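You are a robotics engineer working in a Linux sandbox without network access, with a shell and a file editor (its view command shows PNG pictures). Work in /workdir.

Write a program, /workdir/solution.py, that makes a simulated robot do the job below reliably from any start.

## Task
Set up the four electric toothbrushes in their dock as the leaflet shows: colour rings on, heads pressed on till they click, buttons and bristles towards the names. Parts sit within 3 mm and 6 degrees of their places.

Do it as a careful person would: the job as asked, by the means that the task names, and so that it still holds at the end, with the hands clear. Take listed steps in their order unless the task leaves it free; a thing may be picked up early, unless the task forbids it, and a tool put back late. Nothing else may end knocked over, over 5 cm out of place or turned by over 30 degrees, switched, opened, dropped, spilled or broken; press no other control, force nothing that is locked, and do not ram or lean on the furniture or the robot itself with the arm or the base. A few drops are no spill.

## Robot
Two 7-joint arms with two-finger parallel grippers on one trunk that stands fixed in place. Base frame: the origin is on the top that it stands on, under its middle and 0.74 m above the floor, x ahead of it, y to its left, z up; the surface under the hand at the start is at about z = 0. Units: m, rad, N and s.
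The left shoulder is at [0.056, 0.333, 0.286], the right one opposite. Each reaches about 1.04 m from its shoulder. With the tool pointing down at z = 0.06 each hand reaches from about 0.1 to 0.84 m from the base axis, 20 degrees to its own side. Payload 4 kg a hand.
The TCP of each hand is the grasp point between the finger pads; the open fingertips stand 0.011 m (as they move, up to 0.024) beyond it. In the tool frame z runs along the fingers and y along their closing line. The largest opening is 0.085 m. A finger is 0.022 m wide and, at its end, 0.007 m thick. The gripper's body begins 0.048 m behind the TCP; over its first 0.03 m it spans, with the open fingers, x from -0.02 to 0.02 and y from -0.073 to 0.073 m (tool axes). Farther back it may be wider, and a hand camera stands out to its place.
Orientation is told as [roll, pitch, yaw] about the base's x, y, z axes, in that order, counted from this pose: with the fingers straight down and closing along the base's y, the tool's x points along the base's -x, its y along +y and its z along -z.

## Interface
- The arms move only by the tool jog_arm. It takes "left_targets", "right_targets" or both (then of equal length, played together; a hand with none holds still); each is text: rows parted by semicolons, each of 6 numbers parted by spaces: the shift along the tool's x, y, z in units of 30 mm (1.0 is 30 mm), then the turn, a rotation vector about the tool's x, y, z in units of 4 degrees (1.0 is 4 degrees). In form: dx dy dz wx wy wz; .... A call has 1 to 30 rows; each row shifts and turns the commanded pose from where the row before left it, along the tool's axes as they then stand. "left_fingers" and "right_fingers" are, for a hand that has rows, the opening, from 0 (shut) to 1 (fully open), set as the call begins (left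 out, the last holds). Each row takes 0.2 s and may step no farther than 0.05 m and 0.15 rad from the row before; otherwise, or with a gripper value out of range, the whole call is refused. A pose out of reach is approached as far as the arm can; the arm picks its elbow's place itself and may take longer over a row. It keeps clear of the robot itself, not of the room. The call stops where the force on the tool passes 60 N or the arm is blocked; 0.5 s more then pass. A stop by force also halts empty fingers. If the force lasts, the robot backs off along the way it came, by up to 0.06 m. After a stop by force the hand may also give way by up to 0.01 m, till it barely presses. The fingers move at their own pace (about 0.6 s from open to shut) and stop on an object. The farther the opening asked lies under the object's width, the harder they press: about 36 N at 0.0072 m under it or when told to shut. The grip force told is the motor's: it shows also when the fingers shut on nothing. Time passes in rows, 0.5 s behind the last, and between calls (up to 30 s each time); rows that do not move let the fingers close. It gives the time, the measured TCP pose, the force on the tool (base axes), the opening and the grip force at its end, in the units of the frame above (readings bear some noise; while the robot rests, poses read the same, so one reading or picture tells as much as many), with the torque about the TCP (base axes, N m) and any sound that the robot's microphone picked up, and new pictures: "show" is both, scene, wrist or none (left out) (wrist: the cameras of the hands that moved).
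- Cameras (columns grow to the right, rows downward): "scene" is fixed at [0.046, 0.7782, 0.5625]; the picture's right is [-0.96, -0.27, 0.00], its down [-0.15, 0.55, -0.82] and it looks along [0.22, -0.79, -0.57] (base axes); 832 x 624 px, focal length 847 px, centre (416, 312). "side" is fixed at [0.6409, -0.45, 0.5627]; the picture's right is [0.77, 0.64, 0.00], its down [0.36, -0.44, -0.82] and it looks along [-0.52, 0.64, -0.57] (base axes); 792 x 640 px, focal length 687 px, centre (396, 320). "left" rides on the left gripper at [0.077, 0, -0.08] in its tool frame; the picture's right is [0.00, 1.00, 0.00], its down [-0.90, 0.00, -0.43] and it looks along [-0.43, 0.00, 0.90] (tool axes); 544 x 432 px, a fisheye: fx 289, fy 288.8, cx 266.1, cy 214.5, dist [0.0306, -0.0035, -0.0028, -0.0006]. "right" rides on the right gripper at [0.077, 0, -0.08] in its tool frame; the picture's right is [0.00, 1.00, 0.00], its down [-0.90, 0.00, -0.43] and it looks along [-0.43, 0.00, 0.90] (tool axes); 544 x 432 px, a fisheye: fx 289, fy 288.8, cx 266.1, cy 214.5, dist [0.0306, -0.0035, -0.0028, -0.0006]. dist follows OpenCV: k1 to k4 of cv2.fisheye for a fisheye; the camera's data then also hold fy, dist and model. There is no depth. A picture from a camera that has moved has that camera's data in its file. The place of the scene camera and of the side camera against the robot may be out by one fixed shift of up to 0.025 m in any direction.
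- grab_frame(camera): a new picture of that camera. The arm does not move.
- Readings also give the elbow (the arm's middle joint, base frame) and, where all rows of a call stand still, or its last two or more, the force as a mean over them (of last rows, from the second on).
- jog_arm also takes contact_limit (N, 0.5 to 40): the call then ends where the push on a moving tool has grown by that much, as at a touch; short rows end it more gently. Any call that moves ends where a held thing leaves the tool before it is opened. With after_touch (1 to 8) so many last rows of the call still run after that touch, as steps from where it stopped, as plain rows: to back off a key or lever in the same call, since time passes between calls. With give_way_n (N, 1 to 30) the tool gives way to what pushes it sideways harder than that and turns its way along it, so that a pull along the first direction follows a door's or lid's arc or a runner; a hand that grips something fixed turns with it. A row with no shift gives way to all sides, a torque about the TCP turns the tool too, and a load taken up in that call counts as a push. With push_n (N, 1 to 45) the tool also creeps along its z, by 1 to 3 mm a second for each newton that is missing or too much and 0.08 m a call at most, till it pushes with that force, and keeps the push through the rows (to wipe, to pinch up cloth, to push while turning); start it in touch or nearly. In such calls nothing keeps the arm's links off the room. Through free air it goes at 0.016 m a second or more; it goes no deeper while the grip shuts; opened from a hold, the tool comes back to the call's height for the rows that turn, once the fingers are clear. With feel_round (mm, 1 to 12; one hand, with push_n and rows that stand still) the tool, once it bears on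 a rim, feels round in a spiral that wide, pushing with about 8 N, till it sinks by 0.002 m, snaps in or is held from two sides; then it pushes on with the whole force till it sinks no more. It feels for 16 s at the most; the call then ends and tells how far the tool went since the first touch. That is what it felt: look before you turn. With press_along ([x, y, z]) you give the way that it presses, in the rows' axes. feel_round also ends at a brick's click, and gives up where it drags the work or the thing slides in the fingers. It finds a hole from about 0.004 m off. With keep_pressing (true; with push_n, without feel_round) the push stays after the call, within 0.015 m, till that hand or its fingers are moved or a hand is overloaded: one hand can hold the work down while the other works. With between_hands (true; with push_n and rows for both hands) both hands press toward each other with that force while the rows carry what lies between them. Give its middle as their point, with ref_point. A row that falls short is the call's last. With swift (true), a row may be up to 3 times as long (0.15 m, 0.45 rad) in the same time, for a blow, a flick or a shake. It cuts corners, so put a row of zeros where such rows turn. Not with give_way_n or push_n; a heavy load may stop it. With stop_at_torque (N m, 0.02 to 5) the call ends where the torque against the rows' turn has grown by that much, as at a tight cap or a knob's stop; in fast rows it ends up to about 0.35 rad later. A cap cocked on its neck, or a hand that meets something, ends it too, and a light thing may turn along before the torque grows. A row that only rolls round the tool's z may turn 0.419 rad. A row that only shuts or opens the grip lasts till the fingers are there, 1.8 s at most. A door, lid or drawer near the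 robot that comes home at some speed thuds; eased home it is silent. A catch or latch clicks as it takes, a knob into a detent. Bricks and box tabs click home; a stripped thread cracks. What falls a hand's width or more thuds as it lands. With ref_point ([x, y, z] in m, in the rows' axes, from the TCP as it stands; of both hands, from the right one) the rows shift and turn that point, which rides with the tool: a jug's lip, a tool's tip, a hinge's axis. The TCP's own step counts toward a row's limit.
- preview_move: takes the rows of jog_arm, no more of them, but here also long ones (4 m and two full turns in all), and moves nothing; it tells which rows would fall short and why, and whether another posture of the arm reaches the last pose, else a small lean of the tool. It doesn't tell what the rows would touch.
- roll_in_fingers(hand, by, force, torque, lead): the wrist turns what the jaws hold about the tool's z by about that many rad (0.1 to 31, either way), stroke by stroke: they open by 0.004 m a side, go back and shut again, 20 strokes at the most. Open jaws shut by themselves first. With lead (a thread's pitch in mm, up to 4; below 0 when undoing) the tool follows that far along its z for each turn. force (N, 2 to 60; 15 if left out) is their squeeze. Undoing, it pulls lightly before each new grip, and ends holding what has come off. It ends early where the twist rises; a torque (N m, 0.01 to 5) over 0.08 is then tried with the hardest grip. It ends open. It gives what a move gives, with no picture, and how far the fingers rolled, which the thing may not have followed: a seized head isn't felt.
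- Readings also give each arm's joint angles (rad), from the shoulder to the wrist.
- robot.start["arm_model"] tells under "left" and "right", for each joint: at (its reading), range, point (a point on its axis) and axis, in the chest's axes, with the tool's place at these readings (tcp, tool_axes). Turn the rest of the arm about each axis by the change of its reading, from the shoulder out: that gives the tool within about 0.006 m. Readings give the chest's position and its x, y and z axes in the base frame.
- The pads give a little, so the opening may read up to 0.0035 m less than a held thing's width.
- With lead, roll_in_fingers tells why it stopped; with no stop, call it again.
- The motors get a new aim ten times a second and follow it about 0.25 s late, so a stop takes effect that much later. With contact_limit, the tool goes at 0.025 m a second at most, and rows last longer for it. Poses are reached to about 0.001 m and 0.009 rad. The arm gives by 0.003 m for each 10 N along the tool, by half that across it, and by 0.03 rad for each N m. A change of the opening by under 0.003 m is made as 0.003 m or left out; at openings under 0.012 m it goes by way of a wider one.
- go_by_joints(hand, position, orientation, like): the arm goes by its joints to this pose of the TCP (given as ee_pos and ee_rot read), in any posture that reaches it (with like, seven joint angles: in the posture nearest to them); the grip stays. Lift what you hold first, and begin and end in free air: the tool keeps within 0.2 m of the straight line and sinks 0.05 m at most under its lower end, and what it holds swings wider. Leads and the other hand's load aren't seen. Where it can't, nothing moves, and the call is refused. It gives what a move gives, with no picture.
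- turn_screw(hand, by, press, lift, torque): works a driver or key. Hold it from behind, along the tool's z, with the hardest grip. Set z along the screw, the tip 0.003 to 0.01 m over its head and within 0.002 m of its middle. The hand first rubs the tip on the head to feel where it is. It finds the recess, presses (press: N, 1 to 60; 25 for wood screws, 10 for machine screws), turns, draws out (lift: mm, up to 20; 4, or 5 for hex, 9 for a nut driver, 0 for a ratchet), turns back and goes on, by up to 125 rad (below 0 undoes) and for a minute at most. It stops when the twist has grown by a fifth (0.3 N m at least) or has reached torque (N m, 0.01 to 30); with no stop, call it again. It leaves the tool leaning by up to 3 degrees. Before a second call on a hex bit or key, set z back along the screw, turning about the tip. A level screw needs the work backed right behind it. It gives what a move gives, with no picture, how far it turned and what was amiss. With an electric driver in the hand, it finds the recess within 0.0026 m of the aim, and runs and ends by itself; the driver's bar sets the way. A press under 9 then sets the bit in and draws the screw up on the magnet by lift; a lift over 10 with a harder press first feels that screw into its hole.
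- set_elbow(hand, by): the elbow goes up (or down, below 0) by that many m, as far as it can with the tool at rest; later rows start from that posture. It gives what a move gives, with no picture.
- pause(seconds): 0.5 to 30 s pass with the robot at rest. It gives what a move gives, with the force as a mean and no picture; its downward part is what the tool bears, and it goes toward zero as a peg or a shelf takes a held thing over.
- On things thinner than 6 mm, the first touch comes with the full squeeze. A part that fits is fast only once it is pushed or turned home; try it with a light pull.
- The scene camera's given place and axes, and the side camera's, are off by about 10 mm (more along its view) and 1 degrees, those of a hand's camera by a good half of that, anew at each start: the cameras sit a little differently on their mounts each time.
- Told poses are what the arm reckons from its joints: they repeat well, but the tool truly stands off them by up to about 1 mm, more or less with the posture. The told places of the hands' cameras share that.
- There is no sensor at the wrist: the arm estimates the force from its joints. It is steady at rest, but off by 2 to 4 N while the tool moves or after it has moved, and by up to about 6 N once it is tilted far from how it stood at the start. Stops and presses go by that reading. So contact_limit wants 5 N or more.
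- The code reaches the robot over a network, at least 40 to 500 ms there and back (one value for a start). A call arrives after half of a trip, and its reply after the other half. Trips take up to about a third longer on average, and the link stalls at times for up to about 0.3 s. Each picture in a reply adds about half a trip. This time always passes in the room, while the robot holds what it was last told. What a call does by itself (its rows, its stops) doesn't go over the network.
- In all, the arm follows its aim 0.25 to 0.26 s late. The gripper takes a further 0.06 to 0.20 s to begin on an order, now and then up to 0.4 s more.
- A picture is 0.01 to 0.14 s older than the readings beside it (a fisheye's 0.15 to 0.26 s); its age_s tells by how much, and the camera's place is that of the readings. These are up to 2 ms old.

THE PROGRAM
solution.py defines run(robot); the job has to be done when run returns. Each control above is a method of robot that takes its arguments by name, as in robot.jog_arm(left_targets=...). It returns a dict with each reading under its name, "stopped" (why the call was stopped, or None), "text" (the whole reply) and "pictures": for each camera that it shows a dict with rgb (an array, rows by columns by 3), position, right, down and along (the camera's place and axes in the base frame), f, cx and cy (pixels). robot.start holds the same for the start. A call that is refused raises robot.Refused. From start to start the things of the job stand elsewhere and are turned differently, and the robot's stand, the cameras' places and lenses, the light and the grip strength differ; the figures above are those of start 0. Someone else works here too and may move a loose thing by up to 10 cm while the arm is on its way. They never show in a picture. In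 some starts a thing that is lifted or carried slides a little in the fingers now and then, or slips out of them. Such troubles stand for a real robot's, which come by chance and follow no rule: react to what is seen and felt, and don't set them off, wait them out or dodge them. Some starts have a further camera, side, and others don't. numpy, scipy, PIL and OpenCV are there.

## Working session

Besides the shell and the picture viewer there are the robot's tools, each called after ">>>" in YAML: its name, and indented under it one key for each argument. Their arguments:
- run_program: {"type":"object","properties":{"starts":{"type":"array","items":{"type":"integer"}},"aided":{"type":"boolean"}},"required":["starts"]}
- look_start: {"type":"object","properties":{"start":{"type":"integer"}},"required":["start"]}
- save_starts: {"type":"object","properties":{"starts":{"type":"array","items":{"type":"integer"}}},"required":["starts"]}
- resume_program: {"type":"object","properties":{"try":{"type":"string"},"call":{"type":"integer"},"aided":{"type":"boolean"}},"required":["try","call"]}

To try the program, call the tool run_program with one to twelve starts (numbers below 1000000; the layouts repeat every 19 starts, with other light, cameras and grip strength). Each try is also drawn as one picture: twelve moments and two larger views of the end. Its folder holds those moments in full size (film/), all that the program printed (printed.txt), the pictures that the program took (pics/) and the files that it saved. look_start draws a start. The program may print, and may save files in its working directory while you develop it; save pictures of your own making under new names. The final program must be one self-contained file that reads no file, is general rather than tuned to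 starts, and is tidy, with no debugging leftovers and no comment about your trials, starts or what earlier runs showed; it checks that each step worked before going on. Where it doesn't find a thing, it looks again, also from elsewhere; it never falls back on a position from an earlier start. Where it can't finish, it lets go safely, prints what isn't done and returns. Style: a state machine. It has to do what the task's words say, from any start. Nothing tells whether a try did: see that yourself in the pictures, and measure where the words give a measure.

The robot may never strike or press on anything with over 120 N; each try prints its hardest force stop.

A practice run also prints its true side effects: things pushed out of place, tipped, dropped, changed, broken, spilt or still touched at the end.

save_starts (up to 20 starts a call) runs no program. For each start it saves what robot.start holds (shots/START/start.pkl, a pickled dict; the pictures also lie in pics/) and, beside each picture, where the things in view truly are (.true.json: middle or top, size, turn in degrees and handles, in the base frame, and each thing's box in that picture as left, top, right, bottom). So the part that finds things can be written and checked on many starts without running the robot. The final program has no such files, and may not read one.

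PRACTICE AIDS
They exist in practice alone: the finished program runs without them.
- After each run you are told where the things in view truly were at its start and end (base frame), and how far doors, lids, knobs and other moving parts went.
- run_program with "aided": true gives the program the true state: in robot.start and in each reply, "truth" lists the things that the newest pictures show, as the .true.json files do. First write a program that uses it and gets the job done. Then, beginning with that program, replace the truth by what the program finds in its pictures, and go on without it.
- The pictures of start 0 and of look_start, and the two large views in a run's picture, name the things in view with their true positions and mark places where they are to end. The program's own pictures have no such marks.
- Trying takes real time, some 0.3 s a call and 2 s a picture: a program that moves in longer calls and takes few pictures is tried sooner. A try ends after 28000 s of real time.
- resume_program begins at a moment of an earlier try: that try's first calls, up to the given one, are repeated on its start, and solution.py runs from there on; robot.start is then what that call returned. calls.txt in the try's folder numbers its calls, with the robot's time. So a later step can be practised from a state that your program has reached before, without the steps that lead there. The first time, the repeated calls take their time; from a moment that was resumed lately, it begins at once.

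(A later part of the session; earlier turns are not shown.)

```bash
cd /workdir; cat src/f_find.py src/g_parts.py
```

```text
# ---------------------------------------------------------------- finding things

CELL = 0.005
CELLS = grid(np.arange(-60, 200) * CELL, np.arange(-200, 200) * CELL, [0.0]).reshape(260, 400, 3)
FLAT = (0.01, 0.01, 0.0003, 0.002, 0.002, 0.1)


def cell_of(points):
    """The row and column of the cell under each point."""
    index = np.rint((points[..., :2] - CELLS[0, 0, :2]) / CELL).astype(int)
    return tuple(np.moveaxis(np.clip(index, 0, np.array(CELLS.shape[:2]) - 1), -1, 0))


def top_view(views, colour, height):
    """For each cell, the share of the pictures that show that colour there, and how many show it at all."""
    points = CELLS + height * UP
    total, count = np.zeros((2,) + CELLS.shape[:2], np.float32)
    for view in views:
        seen = view.sees(points)
        total[seen] += view.likeness(points[seen], colour)
        count += seen
    return (total + 0.02) / (count + 0.1), count


def match(zones, span, count):
    """The poses on the table at which each zone (image, x from, x to, y from, y to) lies best on its image."""
    half = int(max(max(map(abs, bounds)) for _, *bounds in zones) * 1.2 / CELL) + 2
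    offsets = grid(*[np.arange(-half, half + 1) * CELL] * 2, [0.0]).reshape(2 * half + 1, -1, 3)
    best, yaws = np.zeros((2,) + CELLS.shape[:2])
    for yaw in np.arange(0, span, math.radians(5)):
        x, y, _ = np.moveaxis(offsets @ about_z(yaw), -1, 0)
        score = 1.0
        for image, left, right, near, far in zones:
            kernel = ((x >= left) & (x <= right) & (y >= near) & (y <= far)).astype(np.float32)
            score = score * cv2.filter2D(image, -1, kernel / kernel.sum(), borderType=cv2.BORDER_CONSTANT)
        yaws[score > best] = yaw
        best = np.maximum(best, score)
    poses, least = [], max(0.01, 0.2 * best.max())
    while len(poses) < count and best.max() > least:
        cell = np.unravel_index(best.argmax(), best.shape)
        poses.append((CELLS[cell], about_z(yaws[cell])))
        best[length(CELLS - CELLS[cell]) < 0.06] = 0
    return poses


def best_fit(outline, poses, views, reach, cover, least):
    """The pose of a thing on the table that the edges bear out best, if they do so well enough."""
    fits = [Fit(outline, pose, views, FLAT, reach, cover) for pose in poses]
    fits = [fit for fit in fits if fit.support > least and fit.count > 30]
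    return max(fits, key=lambda fit: fit.support).pose if fits else None


def find_slabs(views, colour, half, height):
    """Where there may be a flat block of that colour with table round it; poses are known but for a half turn."""
    inside, table = top_view(views, colour, height)[0], top_view(views, "table", height)[0]
    around = (0.25 + 0.75 * table) * (1 - 0.6 * inside)
    x, y = half
    return match([(inside, 0.012 - x, 0, 0.007 - y, y - 0.007), (inside, 0, x - 0.012, 0.007 - y, y - 0.007),
                  (around, -x, x, y + 0.006, y + 0.02), (around, -x, x, -y - 0.02, -y - 0.006),
                  (around, x + 0.005, x + 0.02, -y, y), (around, -x - 0.02, -x - 0.005, -y, y)], math.pi, 4)


def find_dock(views, cover, calibrating=False):
    for pose in find_slabs(views, "white", DOCK_HALF, DOCK_TOP):
        if calibrating:
            pose = calibrate(views, dock_body_outline, pose, 14)
        else:
            pose = Fit(dock_body_outline, pose, views, FLAT, 10, cover).pose
        pose = best_fit(dock_outline, [pose, (pose[0], pose[1] @ about_z(math.pi))], views, 3, cover, 0.4)
        if pose:
            return calibrate(views, dock_outline, pose, 3) if calibrating else pose
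    return None


def find_holder(views, cover):
    return best_fit(holder_outline, find_slabs(views, "wood", HOLDER_HALF, HOLDER_TOP), views, 6, cover, 0.35)


def find_leaflet(views, cover):
    paper, table = top_view(views, "white", 0.0)[0], 0.1 + 0.9 * top_view(views, "table", 0.0)[0]
    x = LEAFLET_HALF
    zones = [(paper, 0.01 - x, -x / 2, 0.006, 0.06), (paper, x / 2, x - 0.01, 0.006, 0.06),
             (table, -x, 0, -0.02, -0.005), (table, 0, x, -0.02, -0.005),
             (table, x + 0.01, x + 0.04, -0.02, 0.02), (table, -x - 0.04, -x - 0.01, -0.02, 0.02)]
    return best_fit(leaflet_outline, match(zones, 2 * math.pi, 1), views, 12, cover, 0.3)


def find_wall(table, leaflet):
    """The table's straight edge behind the leaflet: the way towards it, and its distance from the origin."""
    ways = apply(about_z(np.radians(np.arange(-30.0, 31))), leaflet[1][:, 1])
    reach = CELLS[table][::3] @ ways.T
    far = np.percentile(reach, 99.8, axis=0)
    best = (reach > far - 0.04).sum(0).argmax()
    return ways[best], far[best]


def disc(radius):
    return cv2.getStructuringElement(cv2.MORPH_ELLIPSE, (2 * round(radius / CELL) + 1,) * 2)


def largest_patch(mask):
    labels, _ = ndimage.label(cv2.morphologyEx(mask.astype(np.uint8), cv2.MORPH_OPEN, disc(0.01)))
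    return labels == 1 + np.bincount(labels.ravel(), minlength=2)[1:].argmax()


def hull_of(mask):
    corners = cv2.convexHull(cv2.findNonZero(mask.astype(np.uint8)))
    return cv2.fillConvexPoly(np.zeros(mask.shape, np.uint8), corners, 1) > 0


# ---------------------------------------------------------------- the parts

YAWS = np.radians(np.arange(0, 360, 15))
STEEP_PITCHES = np.radians([0, -15, 15, -30, 30, -45, 45, -60, 60])
FLAT_PITCHES = np.radians([-45, 45, -55, 55, -65, 65, -75, 75, -90, 90])


def probe_table(*groups):
    """Probes as colours and rows of point, offset across the line of sight, and weight (below 0: not that colour)."""
    rows = [(colour, [*point, aside, weight]) for colour, points, offsets, weight in groups
            for point in points for aside in offsets]
    return np.array([colour for colour, _ in rows]), np.array([row for _, row in rows])


def on_axis(*heights):
    return np.outer(heights, UP)


class Part:
    """One of the things to be put in place; pose is where it was last seen.

    Each kind tells: bulk (capsules along its axis: from, to, radius), the height and width at which it is held,
    the heights to hold it at when it lies, how deep the pads bite and how far the fingers open for it, the height of its seat over the socket's floor,
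    how far above the seat it can still be stuck (entry) or is surely in (snug), and the cost of each twist in it.
    """

    rolls = perches = (0.0,)
    steadiness = 1.0
    worth_a_look = False

    def __init__(self, slot):
        self.slot = slot
        self.pose = None
        self.lost = True
        self.tries = 0
        self.doubted = []

    def settle(self, pose):
        """Notes the part at a new place."""
        self.pose, self.lost = pose, False
        self.views = []

    def doubt(self):
        """Notes that the part was not borne out where it seemed to be."""
        self.doubted.append(self.pose[0] + self.pose[1] @ self.probes[1][0, :3])
        self.lost = True

    def gripped(self):
        """Notes that the fingers have shut on the part."""

    def released(self, pose):
        self.pose = pose

    def sags(self, narrowing):
        """How far the part may have slid down in fingers that have closed by that much since they took it."""
        return 0.0, 0.0025, 0.005, 0.008

    @property
    def radius(self):
        return self.bulk[0][2]

    @property
    def middle(self):
        return self.pose[0] + self.hold / 2 * self.pose[1][:, 2]

    @property
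    def upright(self):
        return self.pose[1][2, 2] > 0.9

    @property
    def plumb(self):
        return self.pose[1][2, 2] > math.cos(math.radians(4))

    def capsules(self, pose):
        return [(pose[0] + low * pose[1][:, 2], pose[0] + high * pose[1][:, 2], radius)
                for low, high, radius in self.bulk]

    def solid(self, pose):
        space = Space()
        for capsule in self.capsules(pose):
            space.add_capsule(*capsule)
        return space

    def spheres(self, pose):
        return np.array([[*centre, radius + 0.004] for start, end, radius in self.capsules(pose)
                         for centre in np.linspace(start, end, 2 + int(length(end - start) / 0.015))])

    def resemblance(self, views, positions, axes, cover=None, alone=True):
        """How much the pictures look as if the part were at each pose, and how much of it they show, summed.

        With alone, its colour beside the pose counts against it.
        """
        colours, table = self.probes
        points = positions[:, None] + table[:, :3] @ inverse(axes)
        inside, outside = np.maximum(table[:, 4], 0), np.maximum(-table[:, 4], 0) * alone
        total, shown = np.zeros((2, len(positions)))
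        for view in views:
            probes = points + table[:, 3:4] * unit(np.cross(points - view.place, axes[..., None, :, 2]))
            seen, like = view.sees(probes), np.zeros(probes.shape[:2])
            if cover:
                seen &= ~cover.hides(view.place, probes.reshape(-1, 3)).reshape(seen.shape)
            score = 1.0
            for colour in set(colours):
                mine = colours == colour
                like[:, mine] = view.likeness(probes[:, mine], colour) * seen[:, mine]
                score = score * (like @ (inside * mine)) / (seen @ (inside * mine) + 1e-6)
            share = seen @ inside / inside.sum()
            total += share * score * (1 - like @ outside / np.maximum(seen @ outside, 1))
            shown += share
        return total, shown

    def standing(self):
        """The ways that the part can stand on a spot, as offset and axes."""
        return [(np.zeros(3), about_z(roll)) for roll in self.rolls]

    def lying(self):
        """The ways that the part can lie with its first probe over a spot."""
        frames = [about_z(yaw) @ about_y(math.pi / 2) @ about_z(roll) for yaw in YAWS for roll in self.rolls[::3]]
        return [(self.radius * UP - axes @ self.probes[1][0, :3] * (1, 1, 0), axes) for axes in frames]

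    def grips(self):
        """The tool's poses in the part's frame, in rows by yaw, and the cost of each."""
        up = self.pose[1][2]
        if self.upright:
            choices = YAWS, STEEP_PITCHES, [self.hold]
        else:
            choices = YAWS + math.atan2(up[1], up[0]), FLAT_PITCHES, self.lying_holds
        yaw, pitch, hold = grid(*choices).T.reshape(3, len(YAWS), -1)
        axes = tool_axes(yaw, pitch)
        ahead, aside, down = np.moveaxis(up @ axes, -1, 0)
        spare = (self.hold if self.upright else self.radius) - 0.002
        share = np.minimum(spare / (0.011 * np.abs(ahead) + self.bite * np.abs(down) + 1e-9), 1)
        pad = np.stack([-0.011 * (1 - share) * np.sign(ahead.round(1)), 0 * share, 0.0235 - self.bite * share], -1)
        position = hold[..., None] * UP - apply(axes, pad)
        body = hand_spheres(self.opening)
        body = body[body[:, 2] < -0.05]
        centres = position[..., None, :] + body[:, :3] @ inverse(axes)
        clear = self.solid((np.zeros(3), np.eye(3))).distance(centres) > body[:, 3]
        usable = (np.abs(aside) < 0.2) & (down < -0.45) & clear.all(-1)
        return (position, axes), np.where(usable, 2.0 * np.abs(pitch) + (hold != hold[0, 0]), np.inf)


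class Handle(Part):
    bulk = ((0.0135, 0.115, 0.0135), (0.115, 0.138, 0.0105), (0.138, 0.167, 0.004))
    hold, width, bite, opening = 0.111, 0.0256, 0.0065, 0.042
    lying_holds, play = (0.111, 0.058, 0.015), (0.008, 0.035, 0)
    seat, entry, snug = 0.0, RIM_TOP - DOCK_TOP, 0.010
    twists = np.where(YAWS == 0, 0, 6 + np.abs(wrap(YAWS)))
    outline = staticmethod(handle_outline)

    def __init__(self, slot):
        super().__init__(slot)
        colour = BRUSHES[slot][0]
        self.name = colour + " handle"
        self.telltale = PANEL_STEPS[colour]
        self.probes = probe_table((colour, on_axis(0.118, 0.130, 0.105, 0.022, 0.010), [0], 1),
                                  (colour, on_axis(0.045, 0.080), [-0.009, 0.009], 0.5),
                                  (colour, on_axis(0.020, 0.060, 0.110), [-0.021, 0.021], -1))

    def settle(self, pose):
        super().settle(pose)
        self.yaw_doubt = math.inf
        self.votes = np.zeros(len(YAWS))
        self.looks = 0

    def released(self, pose):
        """Its front is to be checked again where it now stands."""
        self.pose, self.looks = pose, 0
        self.yaw_doubt += 0.08
        self.votes *= min(1, 4 / max(self.votes.max(), 1))

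    def sags(self, narrowing):
        return np.arange(0.006, 0.045, 0.003) if narrowing > 0.0007 else [0.0]

    @property
    def worth_a_look(self):
        return self.upright and self.yaw_doubt > math.radians(2) and self.looks < 5

    def read_front(self, view, position, cover):
        """Takes in what a picture, which shows the handle at that position, tells of the way that it faces."""
        self.votes += self._votes(view, position, cover)
        best, distance = self.votes.argmax(), length(view.place - position - BUTTON[2] * self.pose[1][:, 2])
        if self.votes[best] < 3:
            self.yaw_doubt = math.inf
        if self.votes[best] < 3 or distance > 0.43:
            return
        if self.votes[best] > self.votes[[-1, 0, 1]].max() + 1 or math.isinf(self.yaw_doubt):
            self._spin(YAWS[best])
            self.votes, self.yaw_doubt = np.roll(self.votes, -best), 0.15
        axes = self.pose[1]
        fit = Fit(lambda eye: np.concatenate([handle_outline(eye), panel_outline(eye)]), (position, axes), [view],
                  (0.001, 0.001, 0.001, 0.003, 0.003, 0.15), 1 / distance, cover, axes)
        panel = Fit(panel_outline, fit.pose, [view], (1e-5,) * 6, 1.5, cover)
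        if panel.count >= 8 and panel.support > 0.55:
            spin, doubt = fit.change[5], math.hypot(fit.doubt[5], 0.01)
            share = self.yaw_doubt ** 2 / (self.yaw_doubt ** 2 + doubt ** 2)
            self._spin(share * spin)
            self.yaw_doubt = max(doubt * math.sqrt(share), abs(spin) * min(share, 1 - share), 0.015)

    def _spin(self, angle):
        self.pose = self.pose[0], self.pose[1] @ about_z(angle)

    def _votes(self, view, position, cover):
        """For each turn of the handle, how much the picture speaks for a panel there."""
        spokes = apply(self.pose[1] @ about_z(np.radians(np.arange(0, 360, 5))), FRONT)
        points = position + 0.0135 * spokes[:, None] + np.outer([PANEL_TOP - 0.005, PANEL_TOP + 0.005], self.pose[1][:, 2])
        sight = view.place - points[:, 0]
        head_on = (unit(sight) * spokes).sum(1)
        hidden = cover.hides(view.place, points.reshape(-1, 3)).reshape(points.shape[:2]) | ~view.sees(points)
        plain = ~hidden.any(1) & (head_on > max(0.45 * head_on.max(), 0.14))
        weight = plain * np.clip(0.5 * head_on / length(sight), 0, 1) ** 2
        contrast = (view.tints(points[:, 0]) - view.tints(points[:, 1])) @ self.telltale
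        return ndimage.convolve1d(weight * np.clip(4 * (contrast - 1), -1, 1), np.ones(15), mode="wrap")[::3]


class Ring(Part):
    bulk = ((0.0039, 0.0041, RING_OUTER),)
    hold, width, bite, opening = 0.006, 0.0164, 0.0065, 0.030
    lying_holds, play = (RING_HEIGHT / 2,), (0.008, 0.07, 0)
    seat, entry, snug = SHOULDER, SHAFT_TOP - SHOULDER, 0.004
    twists = np.zeros(len(YAWS))
    yaw_doubt = 0.0
    outline = staticmethod(ring_outline)

    def __init__(self, slot):
        super().__init__(slot)
        colour = BRUSHES[slot][1]
        self.name = colour + " ring"
        self.probes = probe_table((colour, 0.0072 * circle(8) + 0.006 * UP, [0], 1),
                                  (colour, 0.018 * circle(8) + 0.004 * UP, [0], -1))


class Head(Part):
    bulk = ((0.007, 0.060, 0.007), (0.068, 0.070, 0.0085))
    hold, width, bite, opening = DISC_AT, 0.0132, 0.0085, 0.026
    lying_holds, play = (0.018, 0.036), (0.05, 0.04, 0.15)
    seat, entry, snug = NECK_TOP, SHAFT_TOP - NECK_TOP, 0.017
    twists = np.where(YAWS == 0, 0, np.inf)
    rolls, perches, steadiness = YAWS[::2], (0.0, 0.005, 0.010, 0.015), 0.5
    outline = staticmethod(head_outline)
    probes = probe_table(("bristle", on_axis(DISC_AT + 0.001) + 0.008 * FRONT, [-0.002, 0.002], 2),
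                         ("white", on_axis(DISC_AT + 0.003), [-0.002, 0.002], 1),
                         ("white", on_axis(0.025, 0.050), [0], 0.5),
                         ("bristle", on_axis(DISC_AT) - 0.003 * FRONT, [-0.018, 0.018], -1))

    def __init__(self, slot):
        super().__init__(slot)
        self.name = f"head of the {BRUSHES[slot][0]} brush"
        self.pressed = self.home = False

    def settle(self, pose):
        super().settle(pose)
        self.yaw_doubt = 0.3

    def gripped(self):
        self.pressed = self.home = False

    def grips(self):
        """A standing head is pinched by the edge of its disc, a lying one by its stem."""
        grips, cost = super().grips()
        return grips, cost + np.where(self.upright & (np.abs(grips[1][..., 1] @ FRONT) > 0.1), np.inf, 0)
```

```bash
cd /workdir; cat src/h_scene.py
```

```text
# ---------------------------------------------------------------- the scene

def camera_mast():
    mast = Space()
    mast.add_capsule((0, 0, 0.09), (-0.17, 0, 0.8), 0.018)
    mast.add_capsule((0, 0, 0.01), (0, 0, 0.02), 0.045)
    mast.add_box((-0.0175, 0, 0.075), np.eye(3), (0.0925, 0.03, 0.025))
    return mast


class Scene:
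    """What is known of the table and the things on it."""

    def __init__(self, hands):
        self.hands = hands
        self.parts = [kind(slot) for kind in (Handle, Ring, Head) for slot in range(4)]
        self.held = None
        self.dock = self.holder = self.table = None
        self.screens = camera_mast()
        self.room = Space()
        self.room.add_box((0.6, 0, 0), np.eye(3), (0.45, 1, 0.27))
        self.room.add_box((0.9, 0, 0), np.eye(3), (0.33, 1, 0.55))

    # ---- solid things

    def slabs(self, lowered=0.004):
        """The dock and the holder, a little lower than they are, so that the fingertips may come down to them."""
        space = Space()
        if self.dock:
            space.add_box(*self.dock, (*DOCK_HALF, DOCK_TOP - lowered))
            space.add_box(*self.holder, (*HOLDER_HALF, HOLDER_TOP - lowered))
            space.add_box(*compose(self.dock, (SOCKETS.mean(0), np.eye(3))), (0.105, 0.016, RIM_TOP - DOCK_TOP))
            for peg in compose(self.holder, (PEGS, np.eye(3)))[0]:
                space.add_capsule(peg, peg + 0.014 * UP, 0.003)
        return space

    def others(self, *but):
        """The parts that stand about, but for the given ones."""
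        return Space(*(part.solid(part.pose) for part in self.parts if not part.lost and part not in (self.held, *but)))

    def cover(self, *but):
        """The parts, held or not, that may hide the given ones."""
        return Space(*(part.solid(part.pose) for part in self.parts if not part.lost and part not in but))

    def obstacles(self, hand, *but, resting=True):
        """All that the hand has to keep clear of, with the other arm at rest or as it stands.

        A lost part may have fallen into its seat.
        """
        space = Space(self.screens, self.room, self.slabs(), self.others(*but))
        for part in self.parts:
            if part.lost and self.dock:
                seat = compose(self.dock, (SOCKETS[part.slot] + (part.seat + max(part.perches)) * UP, np.eye(3)))
                space = Space(space, part.solid(seat))
        other, = (each for each in self.hands if each is not hand)
        for start, end, radius in other.chain.links(other.rest if resting and not other.resting else other.joints):
            space.add_capsule(start, end, radius + 0.02 * (start[2] > 0.1))
        return space

    def columns(self):
        space = Space(self.screens)
        for hand in self.hands:
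            space.add_capsule(*hand.chain.links(hand.rest)[0])
        return space

    # ---- taking in pictures

    def take(self, hand):
        """The hand's newest picture, with a note of what stood in its way."""
        view = hand.view
        view.arms = Space()
        for each in self.hands:
            for link in each.chain.links(each.joints)[:4 if each is hand else 6]:
                view.arms.add_capsule(*link)
        view.screen(Space(view.arms, self.screens))
        return view

    def chart(self, views):
        """Finds the furniture, and how the cameras sit on the hands; tells whether all was found."""
        for hand in self.hands:
            sight_fingers([view for view in views if view.hand is hand])
        dock = find_dock(views, None, calibrating=True)
        leaflet, holder = find_leaflet(views, None), find_holder(views, None)
        if not (dock and leaflet and holder):
            return False
        self.dock, self.holder = dock, holder
        slope = np.array([0, LEAFLET_DEPTH, LEAFLET_TOP])
        tilt = turn((math.atan2(LEAFLET_TOP, LEAFLET_DEPTH), 0, 0))
        self.screens = camera_mast()
        self.screens.add_box(*compose(leaflet, (slope / 2 - 0.004 * tilt[:, 2], tilt)),
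                             (LEAFLET_HALF, length(slope) / 2, 0.004))
        self.screens.add_box(*compose(leaflet, (-0.1 * FRONT, np.eye(3))), (LEAFLET_HALF, 0.1, 0.004))
        for view in views:
            view.screen(Space(view.arms, self.screens))
        self._chart_room(views, leaflet)
        return True

    def _chart_room(self, views, leaflet):
        """Notes the table, the wall behind it, and whatever else covers much of it, which is taken to be tall."""
        share, count = top_view(views, "table", 0.0)
        bare = largest_patch((share * count > 0.8) & (share > 0.3))
        way, far = find_wall(bare, leaflet)
        across, behind, _ = np.moveaxis((CELLS - leaflet[0]) @ leaflet[1], -1, 0)
        tall = ~bare & (CELLS @ way > far - 0.35) & (Space(self.columns(), self.slabs()).distance(CELLS) > 0.06)
        tall &= (np.abs(across) > LEAFLET_HALF + 0.12) | (behind > 0.3)
        tall = cv2.morphologyEx(tall.astype(np.uint8), cv2.MORPH_OPEN, disc(0.035)) > 0
        gap = ndimage.distance_transform_edt(~tall) * CELL - 0.025
        reach = np.min([length(CELLS - hand.chain.foot) for hand in self.hands], 0)
        self.table = hull_of(bare) & (CELLS @ way < far - 0.02) & ~tall & (reach < 0.8)
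        self.room = Space()
        self.room.fields = [lambda points: far - 0.01 - points @ way,
                            lambda points: np.maximum(gap[cell_of(points)], points[:, 2] - 0.55)]

    def spots(self, views):
        """The places on the table, the dock and the holder where something may stand."""
        share, count = top_view(views, "table", 0.0)
        odd = cv2.dilate(((share < 0.55) & (count > 0)).astype(np.uint8), disc(0.005)) > 0
        spots = CELLS[odd & self.table]
        spots = spots[np.minimum(self.columns().distance(spots), self.columns().distance(spots + 0.08 * UP)) > 0.01]
        for pose, half, top in ((self.dock, DOCK_HALF, DOCK_TOP), (self.holder, HOLDER_HALF, HOLDER_TOP)):
            spots[(np.abs((spots - pose[0]) @ pose[1])[:, :2] < half).all(1), 2] = top
        return spots

    def locate(self, part, views, spots):
        """Looks for a lost part in the seats made for it, on the table, on the dock and on the holder.

        Tells how sure the find is, from 0 to 1.
        """
        last, found = part.pose, []
        for odds, seen, places, stances in self._haunts(part, views, spots):
            found += [(odds * sureness, pose) for sureness, pose in self._candidates(part, seen, places, stances)]
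            sureness, pose = max(found, key=lambda candidate: candidate[0], default=(0, None))
            if sureness > 0.45:
                break
        if sureness > 0.12:
            part.settle(pose)
            part.views = views[-3:]
        else:
            part.pose, part.lost = last, True
        return sureness

    def _haunts(self, part, views, spots):
        """Where and how the part may be, the likeliest first: odds, the pictures as they count there, places, stances."""
        last, handle = part.pose, self.parts[part.slot]
        seen = [view.past(self.cover(part, handle)) for view in views]
        if isinstance(part, Head):
            pegs = compose(self.holder, (PEGS, np.eye(3)))[0]
            yield 1, seen, pegs, [(0, self.holder[1] @ about_z(half_turn)) for half_turn in (0, math.pi)]
        if last and part is handle:
            sockets = compose(self.dock, (SOCKETS, np.eye(3)))[0]
            yield 1, seen, sockets, [(0, self.dock[1])]
            yield 0.9, seen, sockets, [(0.001 * UP, turn(0.18 * axis) @ self.dock[1]) for axis in circle(12)]
        elif last and not handle.lost:
            top, axes = compose(handle.pose, (part.seat * UP, np.eye(3)))
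            yield 1, seen, top[None], [(perch * axes[:, 2], axes @ about_z(roll))
                                       for perch in part.perches for roll in part.rolls]
        dots = Space()
        for dot in compose(self.dock, (DOTS, np.eye(3)))[0]:
            dots.add_capsule(dot, dot + 0.001 * UP, 0.005)
        for odds, level, cover in ((1, spots[:, 2] == 0, self.slabs(0.001)), (0.5, spots[:, 2] > 0, dots)):
            seen = [view.past(Space(self.cover(part), cover)) for view in views]
            yield odds * part.steadiness, seen, spots[level], part.standing()
            if last:
                points = spots[level] + part.radius * UP
                like = sum(view.likeness(points, part.probes[0][0]) * view.sees(points) for view in seen)
                yield odds, seen, spots[level][np.argsort(-like)[:min(500, (like > 0.4).sum())]], part.lying()

    def _candidates(self, part, views, spots, stances):
        """The likeliest poses of the part on the spots, each with how sure it is (0 to 1)."""
        def score(positions, axes):
            total, shown = part.resemblance(views, positions, axes)
            return total / (shown + 0.15 * len(views) + 0.1)

        trust = 0.6 ** sum(length((spots - place)[:, :2]) < 0.03 for place in part.doubted) * np.ones(len(spots))
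        scores = trust * np.array([score(spots + offset, axes) for offset, axes in stances])
        nearby = grid(*[np.arange(-2, 3) * CELL / 4] * 2, [0.0])
        found = []
        while len(found) < 3 and scores.max(initial=0) > 0.08:
            stance, spot = np.unravel_index(scores.argmax(), scores.shape)
            offset, axes = stances[stance]
            finer = score(spots[spot] + offset + nearby, axes)
            part.settle((spots[spot] + offset + nearby[finer > 0.95 * finer.max()].mean(0), axes))
            fit = self.fit(part, views, 0.006)
            found.append((trust[spot] * finer.max() * fit.support, fit.pose))
            scores[:, length(spots - spots[spot]) < 0.025] = 0
        return found

    def fit(self, part, views, doubt):
        """The part's pose where it rests, as the pictures' edges tell it; a lying part may lean on something."""
        roll = 1e-4 if isinstance(part, Handle) else max(part.yaw_doubt, 1e-4)
        if part.upright:
            rise = 0.003 if isinstance(part, Head) and part.pose[0][2] > SHOULDER else 0.0005
            lean = 0.003 if part.plumb else 0.05
            frame, spread = np.eye(3), (doubt, doubt, rise, lean, lean, roll)
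        else:
            rise = doubt if len(views) > 1 else 0.001
            frame, spread = frame_along(part.pose[1][:, 2]), (doubt, rise, doubt, 20 * rise, 20 * doubt, roll)
        nearest = min(length(view.place - part.middle) for view in views)
        return Fit(part.outline, part.pose, views, spread, np.clip(250 * doubt / nearest, 2, 10), self.cover(part),
                   frame, part.middle)

    def measure(self, part, view, doubt=0.006, stays=False):
        """Refines the part's pose, or with stays only its turn; tells whether the picture bore the part out.

        The answer is None where the picture shows too little of it to tell.
        """
        fit = self.fit(part, [view], doubt)
        if fit.support < 0.35 or fit.count < 20:
            return False if fit.shown > 40 else None
        if not part.upright:
            part.views = part.views[-3:] + [view]
            fit = self.fit(part, part.views, doubt)
        if not stays:
            part.pose = fit.pose
        if isinstance(part, Handle) and part.upright:
            part.read_front(view, fit.pose[0], self.cover(part))
        elif isinstance(part, Head):
            part.yaw_doubt = max(fit.doubt[5], 0.06)
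        return True

    def measure_dock(self, view):
        """Refines the dock's pose on one picture, or finds it anew; the answer is like that of measure."""
        fit = Fit(dock_outline, self.dock, [view], (0.004, 0.004, 0.0003, 0.001, 0.001, 0.02), 5, self.cover())
        dock = fit.pose if fit.support > 0.4 and fit.count > 30 else find_dock([view], self.cover())
        self.dock = dock or self.dock
        return True if dock else False if fit.shown > 70 else None

    def follow_slabs(self, views):
        """Finds the dock and the holder anew if the pictures show that they are not where they were."""
        if self._gone(dock_outline, self.dock, views):
            self.dock = find_dock(views, self.cover()) or self.dock
        if self._gone(holder_outline, self.holder, views):
            self.holder = find_holder(views, self.cover()) or self.holder

    def _gone(self, outline, pose, views):
        fit = Fit(outline, pose, views, FLAT, 3, self.cover())
        return fit.support < 0.35 and fit.shown > 30

    def observe(self, view):
        """Marks the parts as lost that the picture should show but does not; tells whether all are there."""
        missing = []
        for part in self.parts:
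            if not part.lost and part is not self.held and length(part.pose[0] - view.place) < 0.5:
                positions = part.pose[0] + grid([-0.003, 0, 0.003], [-0.003, 0, 0.003], [0])
                total, shown = part.resemblance([view], positions, part.pose[1], self.cover(part), alone=False)
                if shown.min() > 0.75 and (total / shown).max() < 0.12:
                    missing.append(part)
        for part in missing:
            part.lost = True
        return not missing

    # ---- goals

    def goal(self, part):
        """Where the part belongs: rings and heads go by their handle as it stands."""
        socket = compose(self.dock, (SOCKETS[part.slot], np.eye(3)))
        if not part.seat:
            return socket
        handle = self.parts[part.slot].pose
        top = handle[0] + part.seat * handle[1][:, 2]
        return np.append(top[:2], socket[0][2] + part.seat), socket[1]

    def seated(self, part):
        if part.lost or not part.plumb:
            return False
        miss = part.pose[0] - self.goal(part)[0]
        return length(miss[:2]) < 0.009 and abs(miss[2]) < part.snug

    def twist(self, part):
        return abs(wrap(yaw_of(part.pose[1]) - yaw_of(self.dock[1]))) if part.twists.any() else 0.0

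    def done(self, part):
        if not self.seated(part):
            return False
        if isinstance(part, Handle):
            square = not part.worth_a_look and part.yaw_doubt < 1 and self.twist(part) < math.radians(3.5)
            return square or self.seated(self.parts[4 + part.slot])
        return isinstance(part, Ring) or part.home

    def free_spot(self):
        """A clear place on the table, handy for both arms."""
        spots = CELLS[self.table][::5]
        clear = Space(self.columns(), self.room, self.slabs(), self.others()).distance(spots + 0.05 * UP)
        return spots[(length(spots - WORKPLACE) - 5 * np.minimum(clear, 0.12)).argmin()], np.eye(3)

    def blind(self, tools, target, *but):
        """Whether the camera of a hand at each of the tool poses fails to see the target."""
        eyes, axes = compose(tools, (CAMERA_PLACE, CAMERA_AXES))
        across, down, ahead = np.moveaxis(apply(inverse(axes), target - eyes), -1, 0)
        hidden = Space(self.columns(), self.others(*but)).hides(target, eyes.reshape(-1, 3)).reshape(down.shape)
        return hidden | (np.abs(down + 0.1 * ahead) > 0.7 * ahead) | (np.abs(across) > ahead)


# ---------------------------------------------------------------- planning

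class Station:
    """Tool poses at which a hand is to work: for each its cost, its rise, and the posture at the top of that."""

    def __init__(self, hand, poses, wanted, foot, space, spheres):
        self.cost, self.rise = np.full(wanted.shape, np.inf), np.zeros(wanted.shape)
        self.top = np.zeros(wanted.shape + (7,))
        for rise, extra in ((max(CRUISE - foot, LEAST_RISE), 0), (LEAST_RISE, 2)):
            open_ = wanted & np.isinf(self.cost)
            if open_.any() and not (extra and rise == self.rise.max()):
                cost, self.top[open_] = hand.chain.stations(poses[0][open_], poses[1][open_], rise, space, spheres)
                self.cost[open_], self.rise[open_] = cost + extra, rise


class Transfer:
    """The best way for a hand to take a part and bring it to its place, or to set it aside on the table.

    The part is to end at its stance in the goal's frame, once that is turned by one of the allowed twists.
    """

    def __init__(self, scene, hand, part, aside):
        self.hand, self.part, self.origin, self.lying = hand, part, part.pose, not part.upright
        self.opening = max(part.opening, 0.032 * self.lying)
        self.aside, self.goal, self.stance = False, scene.goal(part), (np.zeros(3), np.eye(3))
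        self.twists = np.zeros(len(YAWS)) if self.lying or part.yaw_doubt > 1 else part.twists
        spheres = hand_spheres(self.opening)
        grips, cost = part.grips()
        tools = compose(part.pose, grips)
        pick = Station(hand, tools, np.isfinite(cost), part.pose[0][2], scene.obstacles(hand, part), spheres)
        cost = cost + pick.cost + 2 * scene.blind(raised(tools, 0.05), part.middle, part)
        cost += min(part.tries, 3) * np.random.default_rng(part.tries).uniform(size=cost.shape)
        if aside:
            self.set_aside(scene)
        else:
            handle, steps = scene.parts[part.slot], np.arange(len(YAWS))
            cost = cost[:, None] + self.twists[steps - steps[:, None]][..., None]
            tools = compose(self.goal, grips)
            place = Station(hand, tools, np.isfinite(cost).any(0), self.goal[0][2], scene.obstacles(hand, part, handle),
                            spheres)
            cost = (cost + place.cost + 2 * scene.blind(raised(tools, 0.03), self.goal[0], part, handle)).min(1)
        best = np.unravel_index(cost.argmin(), cost.shape)
        self.cost = cost[best] + hand.resting
        self.grip = grips[0][best], grips[1][best]
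        self.top, self.rise = pick.top[best], pick.rise[best]

    def set_aside(self, scene):
        """The part is to stand or lie on a free spot of the table as it did where it was taken."""
        self.aside, self.goal, self.twists = True, scene.free_spot(), np.zeros(len(YAWS))
        if self.lying:
            axes = self.origin[1]
            lowest = min(min(a[2], b[2]) - radius for a, b, radius in self.part.capsules((np.zeros(3), axes)))
            self.stance = -self.part.hold * 0.75 * axes[:, 2] * (1, 1, 0) - lowest * UP, axes

    def end(self, twist):
        """The part's pose at the goal."""
        return compose((self.goal[0], self.goal[1] @ about_z(twist)), self.stance)


class Vantage:
    """The best posture for a hand's camera to see a point from; merit rates the eye's places from 0 to 1."""

    def __init__(self, scene, hand, target, merit, cover):
        self.hand = hand
        yaw, away, height, pitch = grid(YAWS, (0.11, 0.17, 0.23, 0.38), (0.33, 0.38, 0.46), (-0.3, 0, 0.3)).T
        axes = tool_axes(yaw, pitch)
        eyes = target * (1, 1, 0) - away[:, None] * about_z(yaw)[..., 0] + height[:, None] * UP
        cost, postures = hand.chain.stations(eyes - axes @ CAMERA_PLACE, axes, 0.0, scene.obstacles(hand),
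                                             hand_spheres(OPEN))
        askew = length(unit(target - eyes) - axes @ CAMERA_AXES[:, 2])
        cost += 8 * height + 4 * (away > 0.3) + 6 * askew ** 2 - 7 * merit(eyes)
        cost += 8 * Space(cover, scene.columns()).hides(target, eyes)
        cost += 0.1 * np.abs(postures - hand.joints).sum(1) + hand.resting
        self.cost, self.posture = cost.min(), postures[cost.argmin()]


class Tamping:
    """The best way for a hand to push on the top of a head with its shut fingers."""

    def __init__(self, scene, hand, head):
        self.hand, self.part = hand, head
        yaw, pitch = grid(YAWS, STEEP_PITCHES[:5] / 1.5).T
        axes = tool_axes(yaw, pitch)
        grips = HEAD_LENGTH * UP - FINGERTIP * axes[..., 2], axes
        station = Station(hand, compose(scene.goal(head), grips), np.full(len(yaw), True), CRUISE,
                          scene.obstacles(hand, head), hand_spheres(0))
        cost = station.cost + 8 * np.abs(pitch) + hand.resting
        best = cost.argmin()
        self.cost, self.top, self.grip = cost[best], station.top[best], (grips[0][best], axes[best])
```

```bash
cd /workdir; cat src/i_job.py
```

```text
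# ---------------------------------------------------------------- the job

State = Enum("State", "SURVEY CHOOSE SEARCH INSPECT GRASP CARRY INSERT PRESS RELEASE TAMP VERIFY RECOVER FINISH END")

MOST_TROUBLES, MOST_TRIES, MOST_LOOKS = 60, 20, 10
TOUCH, HARDEST_PUSH = 7, 48
AIMS = 0.002 * np.array([[0, 0, 0], [1, 0, 0], [-1, 0, 0], [0, 1, 0], [0, -1, 0], [2, 0, 0], [-2, 0, 0], [0, 0, 0]])


def cheapest(plans):
    return min(plans, key=lambda plan: plan.cost)


class Job:
    """The state machine. Each state is the method of that name, which returns the next state.

    SURVEY -> CHOOSE -> GRASP -> CARRY -> INSERT (-> PRESS) -> RELEASE -> CHOOSE ... -> VERIFY -> FINISH.
    CHOOSE also sends for SEARCH (a part is missing), INSPECT (a handle's front is not known) and TAMP (a head has
    not clicked). Trouble in any state leads to RECOVER.
    """

    def __init__(self, robot):
        self.hands = [Hand(robot, side) for side in ("left", "right")]
        self.scene = Scene(self.hands)
        self.hand = self.hands[0]
        self.part = self.plan = None
        self.grip = self.first_grip = None
        self.twist = self.first_width = 0.0
        self.views = []
        self.surveys = self.troubles = 0

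    def run(self):
        state = State.SURVEY
        while state is not State.END:
            try:
                state = self.step(state)
            except Trouble as trouble:
                print(f"Trouble in {state.name}: {trouble}")
                self.troubles += 1
                state = State.RECOVER if self.troubles < MOST_TROUBLES else State.FINISH

    def step(self, state):
        return getattr(self, state.name.lower())()

    # ---- moves and looks that the states share

    def go(self, hand, posture):
        """Takes a hand to a posture, with the other arm out of the way."""
        for other in self.hands:
            if other is not hand and not other.resting:
                self.move(other, other.rest)
        self.move(hand, posture)

    def move(self, hand, posture):
        self.hand = hand
        spheres = hand_spheres(hand.opening)
        if self.scene.held:
            spheres = np.concatenate([spheres, self.part.spheres(self.grip)])
        hand.travel(posture, self.scene.obstacles(hand, resting=False), spheres)

    def see(self, pose=None):
        """A new picture from the working hand, after it has gone to the pose."""
        if pose is None:
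            self.hand.look()
        else:
            self.hand.glide(pose, look=True)
        view = self.scene.take(self.hand)
        if self.scene.held:
            self.check_held(view)
        return view

    def see_from_best(self, target, merit, *but):
        """A picture of the target from a place of merit that has not been tried since the last progress, if any."""
        tried = np.array([view.place for view in self.views] + [-UP])

        def fresh_merit(eyes):
            return merit(eyes) - 0.7 * np.exp(-length(eyes[:, None] - tried).min(1) / 0.06)

        vantage = cheapest(Vantage(self.scene, hand, target, fresh_merit, self.scene.cover(*but)) for hand in self.hands)
        if math.isinf(vantage.cost):
            return None
        self.go(vantage.hand, vantage.posture)
        self.hand.open_wide()
        self.views.append(self.see())
        return self.views[-1]

    def all_there(self, view):
        """Tells whether the picture shows the parts where they were; if not, older pictures no longer count."""
        if self.scene.observe(view):
            return True
        self.views = [view]
        return False

    def holding(self):
        return self.hand.opening > 0.004

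    def check_held(self, view):
        """Makes sure that the part is still in the fingers, and measures how far it has slid or swung in them."""
        part = self.part
        if not self.holding():
            raise Trouble(f"the {part.name} has left the fingers")
        position, axes = compose(view.tool, self.first_grip)
        pads = view.tool[0] + (FINGERTIP - part.bite) * view.tool[1][:, 2]
        ahead = unit(np.cross(view.tool[1][:, 1], axes[:, 2]))
        frame = np.stack([ahead, np.cross(axes[:, 2], ahead), axes[:, 2]], -1)
        spread = (0.001 if self.plan.lying else 0.0003, 0.001, 0.002, *(np.array(part.play) / 2 + 1e-4))
        sags = np.outer(part.sags(self.first_width - self.hand.opening), axes[:, 2])
        if self.plan.lying:
            sags = np.vstack([sags, 0.004 * axes @ self.plan.origin[1][2]])
        swings = [sign * play * axis for play, axis in zip(part.play[:2], frame.T) if play > 0.02 for sign in (1, -1, 2, -2)]
        best = 0
        for sag in sags:
            for swing in [0 * UP] + swings:
                pose = pads + turn(swing) @ (position - sag - pads), turn(swing) @ axes
                fit = Fit(part.outline, pose, [view], spread, 3, None, frame, pads)
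                score = fit.strength * (fit.support > 0.3) / (1 + 20 * length(sag) + 2 * length(swing))
                if score > best:
                    best, self.grip = score, compose(undo(view.tool), fit.pose)
        part.pose = compose(view.tool, self.grip)

    # ---- states: finding things

    def survey(self):
        """Looks round with both hands from high up, and finds all things in those pictures."""
        if self.surveys == 4:
            return State.FINISH
        shift = (0, 0.15, -0.1, 0.08)[self.surveys]
        self.surveys += 1
        views = []
        for hand in self.hands:
            if hand.pose[0][2] < 0.305:
                hand.glide(raised(hand.pose, 0.31 - hand.pose[0][2]))
            hand.open_wide()
        for hand in sorted(self.hands, key=lambda hand: hand.inward * hand.pose[0][1]):
            side = math.copysign(2.0, hand.joints[6] * hand.chain.signs[6])
            for swing, lean, spins in ((0.3, -0.3, (side, 0, -side)), (1.0, -0.15, (-side, 0, side))):
                for spin in spins:
                    swing_, lean_ = (swing + abs(shift)) * hand.inward, lean + shift
                    posture = hand.chain.signs * (swing_, lean_, 0, 1.62, 0, 1.32 - lean_, spin)
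                    if np.abs(posture - hand.joints)[:6].max() < 0.3:
                        views.append(self.see(hand.chain.forward(posture)[:2]))
                    else:
                        self.go(hand, posture)
                        views.append(self.see())
        if self.scene.dock:
            self.scene.follow_slabs(views)
        elif not self.scene.chart(views):
            print("The dock, the holder or the leaflet was not found; looking again.")
            return State.SURVEY
        spots = self.scene.spots(views)
        for part in self.scene.parts:
            if part.lost:
                self.scene.locate(part, views, spots)
        for handle in self.scene.parts[:4]:
            for view in views:
                if not handle.lost:
                    self.scene.measure(handle, view, 0.003, stays=True)
        return State.CHOOSE

    def search(self):
        """Looks for a missing part, nearest first to where it was last seen, till an aimed look bears out a find."""
        scene, part = self.scene, self.part
        part.tries += 1
        last, leeway = (WORKPLACE, 0.5) if part.pose is None else (part.pose[0] * (1, 1, 0), 0.25)
        promise = scene.table * np.exp(-length(CELLS - last) / leeway)
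        suspect = None if part.pose is None else part.middle
        aims = []
        for _ in range(MOST_LOOKS):
            aims.append(CELLS.reshape(-1, 3)[promise.argmax()] + 0.04 * UP if suspect is None else suspect)
            promise *= 1 - 0.8 * np.exp(-length(CELLS - aims[-1] * (1, 1, 0)) / 0.1)
            part.lost, suspect = True, None
            view = self.see_from_best(aims[-1], lambda eyes: 0)
            if view is None:
                continue
            promise *= 1 - 0.8 * view.past(scene.cover()).sees(CELLS) * ramp(0.55 - length(CELLS - view.place), 0.2)
            self.all_there(view)
            scene.follow_slabs(self.views)
            sureness = scene.locate(part, self.views, scene.spots(self.views))
            if not part.lost and length(aims - part.middle).min() > 0.03:
                suspect = part.middle
            elif sureness > 0.35:
                break
        if not part.lost:
            return State.CHOOSE
        part.doubted.clear()
        self.views.clear()
        return State.SURVEY

    def inspect(self):
        """Looks at a handle from where its front is likeliest to be, and measures all handles in that picture."""
        scene, handle = self.scene, self.part
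        odds = (YAWS == 0) if handle.yaw_doubt < 1 else np.exp(handle.votes / 10)
        fronts = apply(handle.pose[1] @ about_z(YAWS), FRONT)
        target = handle.pose[0] + 0.07 * UP

        def merit(eyes):
            facing = np.maximum(unit(eyes - target) @ fronts.T - 0.1, 0) @ odds / length(eyes - target)
            return facing / facing.max()

        handle.looks += 1
        view = self.see_from_best(target, merit, handle)
        if view is None:
            return State.CHOOSE
        self.all_there(view)
        if scene.seated(handle):
            scene.measure_dock(view)
        for each in scene.parts[:4]:
            if not each.lost:
                scene.measure(each, view, stays=True)
        return State.CHOOSE

    # ---- states: doing the work

    def choose(self):
        """Decides on the next step: all handles first, then all rings, then all heads."""
        scene = self.scene
        stages = [[part for part in scene.parts[i:i + 4] if not scene.done(part)] for i in (0, 4, 8)]
        todo = next((stage for stage in stages if stage), None)
        if todo is None:
            return State.VERIFY
        for self.part in scene.parts:
            if self.part.lost:
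                return State.SEARCH if self.part.tries < MOST_TRIES else State.FINISH
        todo = [part for part in todo if not scene.seated(part)] or todo
        todo = [part for part in todo if part.tries < MOST_TRIES]
        for self.part in todo:
            if isinstance(self.part, Head) and self.part.pressed and scene.seated(self.part):
                return State.TAMP
            if self.part.worth_a_look:
                return State.INSPECT
        plans = []
        for part, aside in [(part, False) for part in todo] + [(part, True) for part in todo]:
            if plans and cheapest(plans).cost < (math.inf if aside else 6.5):
                break
            plans += [Transfer(scene, hand, part, aside) for hand in self.hands]
        if not plans:
            return State.FINISH
        if math.isinf(cheapest(plans).cost):
            todo[0].doubt()
            return State.CHOOSE
        self.plan = cheapest(plans)
        self.part = self.plan.part
        return State.GRASP

    def grasp(self):
        """Comes down on the part, looking on the way, takes it and lifts it."""
        scene, plan, part, hand = self.scene, self.plan, self.part, self.plan.hand
        part.tries += 1
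        self.go(hand, plan.top)
        hand.fingers(plan.opening)

        def sighted(view, doubt):
            if not self.all_there(view):
                raise Trouble("something is not where it was")
            measured = scene.measure(part, view, doubt)
            if length(part.pose[0] - plan.origin[0]) > 0.015:
                raise Trouble(f"the {part.name} is not where it was")
            return measured

        from_afar = sighted(self.see(), 0.01)
        pose = compose(part.pose, plan.grip)
        if not hand.can_reach(pose):
            raise Trouble(f"the {part.name} is out of reach")
        lead = max(max(a[2], b[2]) + radius for a, b, radius in part.capsules(part.pose)) + 0.042 - pose[0][2]
        from_near = sighted(self.see(raised(pose, lead)), 0.004)
        if not (from_afar if from_near is None else from_near):
            part.doubt()
            raise Trouble(f"the {part.name} is not plain to see")
        pose = compose(part.pose, plan.grip)
        hand.glide(raised(pose, lead))
        if hand.glide(pose, step=0.005, touch=TOUCH + 2):
            raise Trouble(f"the hand met something on its way down to the {part.name}")
        sighted(self.see(), 0.002)
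        hand.glide(compose(part.pose, plan.grip), step=0.005)
        hand.fingers(0)
        if not -0.004 < hand.opening - part.width < 0.006:
            part.doubt()
            raise Trouble(f"the fingers missed the {part.name}")
        self.grip = self.first_grip = compose(undo(hand.pose), part.pose)
        self.first_width = hand.opening
        scene.held = part
        part.gripped()
        way_out = part.pose[1][:, 2] if part.upright else UP
        hand.glide((hand.aim[0] + 0.025 * way_out, hand.aim[1]), step=0.008)
        self.see(raised(hand.aim, plan.rise - 0.025))
        return State.CARRY

    def carry(self):
        """Takes the held part to above its goal."""
        scene, plan, part, hand = self.scene, self.plan, self.part, self.hand
        handle = scene.parts[part.slot]
        tools = compose(plan.end(YAWS), undo(self.grip))
        space = scene.obstacles(hand) if plan.aside else scene.obstacles(hand, handle)
        station = Station(hand, tools, np.isfinite(plan.twists), plan.goal[0][2], space, hand_spheres(plan.opening))
        cost = station.cost + plan.twists + 2 * scene.blind(raised(tools, 0.03), plan.goal[0], handle)
        cost += 0.1 * np.abs(station.top - hand.joints).sum(1)
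        if math.isinf(cost.min()):
            raise Trouble(f"the {part.name} cannot be put down as it is held")
        self.twist = YAWS[cost.argmin()]
        self.go(hand, station.top[cost.argmin()])
        return State.INSERT

    def seat_pose(self, view):
        """The tool's pose with the held part at its goal, as the picture tells it."""
        scene, plan, part = self.scene, self.plan, self.part
        self.all_there(view)
        if not plan.aside:
            handle = scene.parts[part.slot]
            if part is handle:
                seen = scene.measure_dock(view)
            else:
                seen = scene.seated(handle) and scene.measure(handle, view, 0.004)
            if seen is False or length(scene.goal(part)[0] - plan.goal[0]) > 0.015:
                raise Trouble(f"the place for the {part.name} is not where it was")
            plan.goal = scene.goal(part)
        return compose(plan.end(self.twist), undo(self.grip))

    def insert(self):
        """Lowers the held part till it touches; if that is too high up, it is lifted and aimed anew.

        A head that lay on the table is only slipped over its shaft, to be taken again squarely.
        """
        plan, part, hand = self.plan, self.part, self.hand
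        pose = self.seat_pose(self.see())
        if not hand.can_reach(pose):
            raise Trouble(f"the place for the {part.name} is out of reach")
        head = isinstance(part, Head) and not plan.aside
        above, snug = part.entry + 0.012, 0.015 if plan.aside else part.snug
        across = pose[1][:, 1]
        for offset in AIMS @ [np.cross(across, UP), across, UP]:
            pose = self.seat_pose(self.see(raised(pose, above)))
            shifted = pose[0] + offset, pose[1]
            hand.glide(raised(shifted, above - 0.004), step=0.005)
            if head and plan.lying:
                arrived = not hand.glide(raised(shifted, 0.013), step=0.0025, touch=TOUCH)
            else:
                arrived = hand.glide(raised(shifted, -0.012), step=0.0025, touch=TOUCH)
            gap = hand.pose[0][2] - pose[0][2]
            if arrived and gap < snug and self.holding():
                return State.PRESS if head and not plan.lying else State.RELEASE
            hand.glide(raised(hand.aim, above - gap), step=0.01)
        raise Trouble(f"the {part.name} does not go in")

    def press(self):
        """Pushes the head down its shaft until it clicks, or slides in the fingers."""
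        hand, head = self.hand, self.part
        foot = compose(hand.pose, self.grip)[0][2]
        head.pressed = True
        head.home = hand.push_home(hand.pose[0][2] - foot + self.plan.goal[0][2] - 0.003, HARDEST_PUSH)
        return State.RELEASE

    def release(self):
        """Lets go, draws back, and checks that the part stands where it was put."""
        scene, plan, part, hand = self.scene, self.plan, self.part, self.hand
        position, axes = plan.end(self.twist)
        held = compose(hand.pose, self.grip)
        if not plan.lying:
            axes = about_z(yaw_of(held[1]))
        if isinstance(part, Head) and not part.home:
            position = position + np.clip(held[0][2] - position[2], 0.005, 0.015) * UP
        hand.fingers(plan.opening)
        scene.held = None
        part.released((position, axes))
        part.lost = plan.aside or plan.lying
        self.views.clear()
        hand.glide(raised(hand.aim, 0.02), step=0.01)
        self.all_there(self.see(raised(hand.aim, LEAST_RISE - 0.02)))
        return State.CHOOSE

    def tamp(self):
        """Presses a head home that has not clicked, with the shut fingers on its top."""
        scene, head = self.scene, self.part
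        head.tries += 1
        plan = cheapest(Tamping(scene, hand, head) for hand in self.hands)
        if math.isinf(plan.cost):
            raise Trouble(f"the {head.name} is out of reach")
        hand = plan.hand
        self.go(hand, plan.top)
        view = self.see()
        if not self.all_there(view):
            raise Trouble("something is not where it was")
        scene.measure(scene.parts[head.slot], view, 0.003)
        pose = compose(scene.goal(head), plan.grip)
        hand.fingers(0)
        hand.glide(raised(pose, 0.03))
        if not hand.glide(raised(pose, -0.005), step=0.0025, touch=TOUCH):
            head.lost = True
            raise Trouble(f"the {head.name} was not felt")
        head.home = hand.push_home(pose[0][2] - 0.005, HARDEST_PUSH) or hand.pose[0][2] - pose[0][2] < 0.002
        hand.glide(raised(pose, 0.06))
        return State.CHOOSE

    def verify(self):
        """Looks at the finished dock from its front."""
        scene = self.scene
        target, front = scene.dock[0] + 0.14 * UP, scene.dock[1] @ FRONT
        view = self.see_from_best(target, lambda eyes: unit((eyes - target) * (1, 1, 0)) @ front, *scene.parts)
        if view is None:
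            return State.FINISH
        for handle in scene.parts[:4]:
            handle.lost = scene.measure(handle, view, 0.003, stays=True) is False
        self.all_there(view)
        return State.CHOOSE if any(part.lost for part in scene.parts) else State.FINISH

    # ---- states: when things go wrong, and the end

    def recover(self):
        """Takes stock of the fingers, rises clear, and sets aside a part that is still held."""
        scene, part, hand = self.scene, self.part, self.hand
        hand.wait()
        self.views.clear()
        if scene.held and not self.holding():
            below = compose(hand.pose, self.grip)[0] * (1, 1, 0), np.eye(3)
            over_seat = length((below[0] - scene.goal(part)[0])[:2]) < 0.02
            part.pose, part.lost, scene.held = scene.goal(part) if over_seat else below, True, None
        if not scene.held and part and hand.opening < part.opening - 0.004:
            hand.fingers(part.opening)
        lowest = compose(hand.pose, self.grip)[0][2] if scene.held else hand.pose[0][2] - FINGERTIP
        if lowest < CRUISE + 0.06:
            hand.glide(raised(hand.pose, np.clip(CRUISE - lowest, 0.06, LEAST_RISE + 0.03)), step=0.015)
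        if not scene.held:
            return State.CHOOSE if scene.dock else State.SURVEY
        self.plan.set_aside(scene)
        return State.CARRY

    def finish(self):
        """Sets down what is still held, puts the arms to rest, and tells what is not done."""
        scene, hand = self.scene, self.hand
        try:
            if scene.held:
                hand.glide(raised(hand.pose, -compose(hand.pose, self.grip)[0][2]), step=0.005, touch=TOUCH)
                hand.fingers(self.plan.opening)
                scene.held, self.part.lost = None, True
                hand.glide(raised(hand.aim, LEAST_RISE))
            self.go(hand, hand.rest)
        except Trouble as trouble:
            print(f"The arms are not at rest: {trouble}")
        undone = [part.name for part in scene.parts if not scene.done(part)]
        print("Not done: " + ", ".join(undone) if undone else "All four toothbrushes are set up.")
        return State.END


def run(robot):
    Job(robot).run()
```

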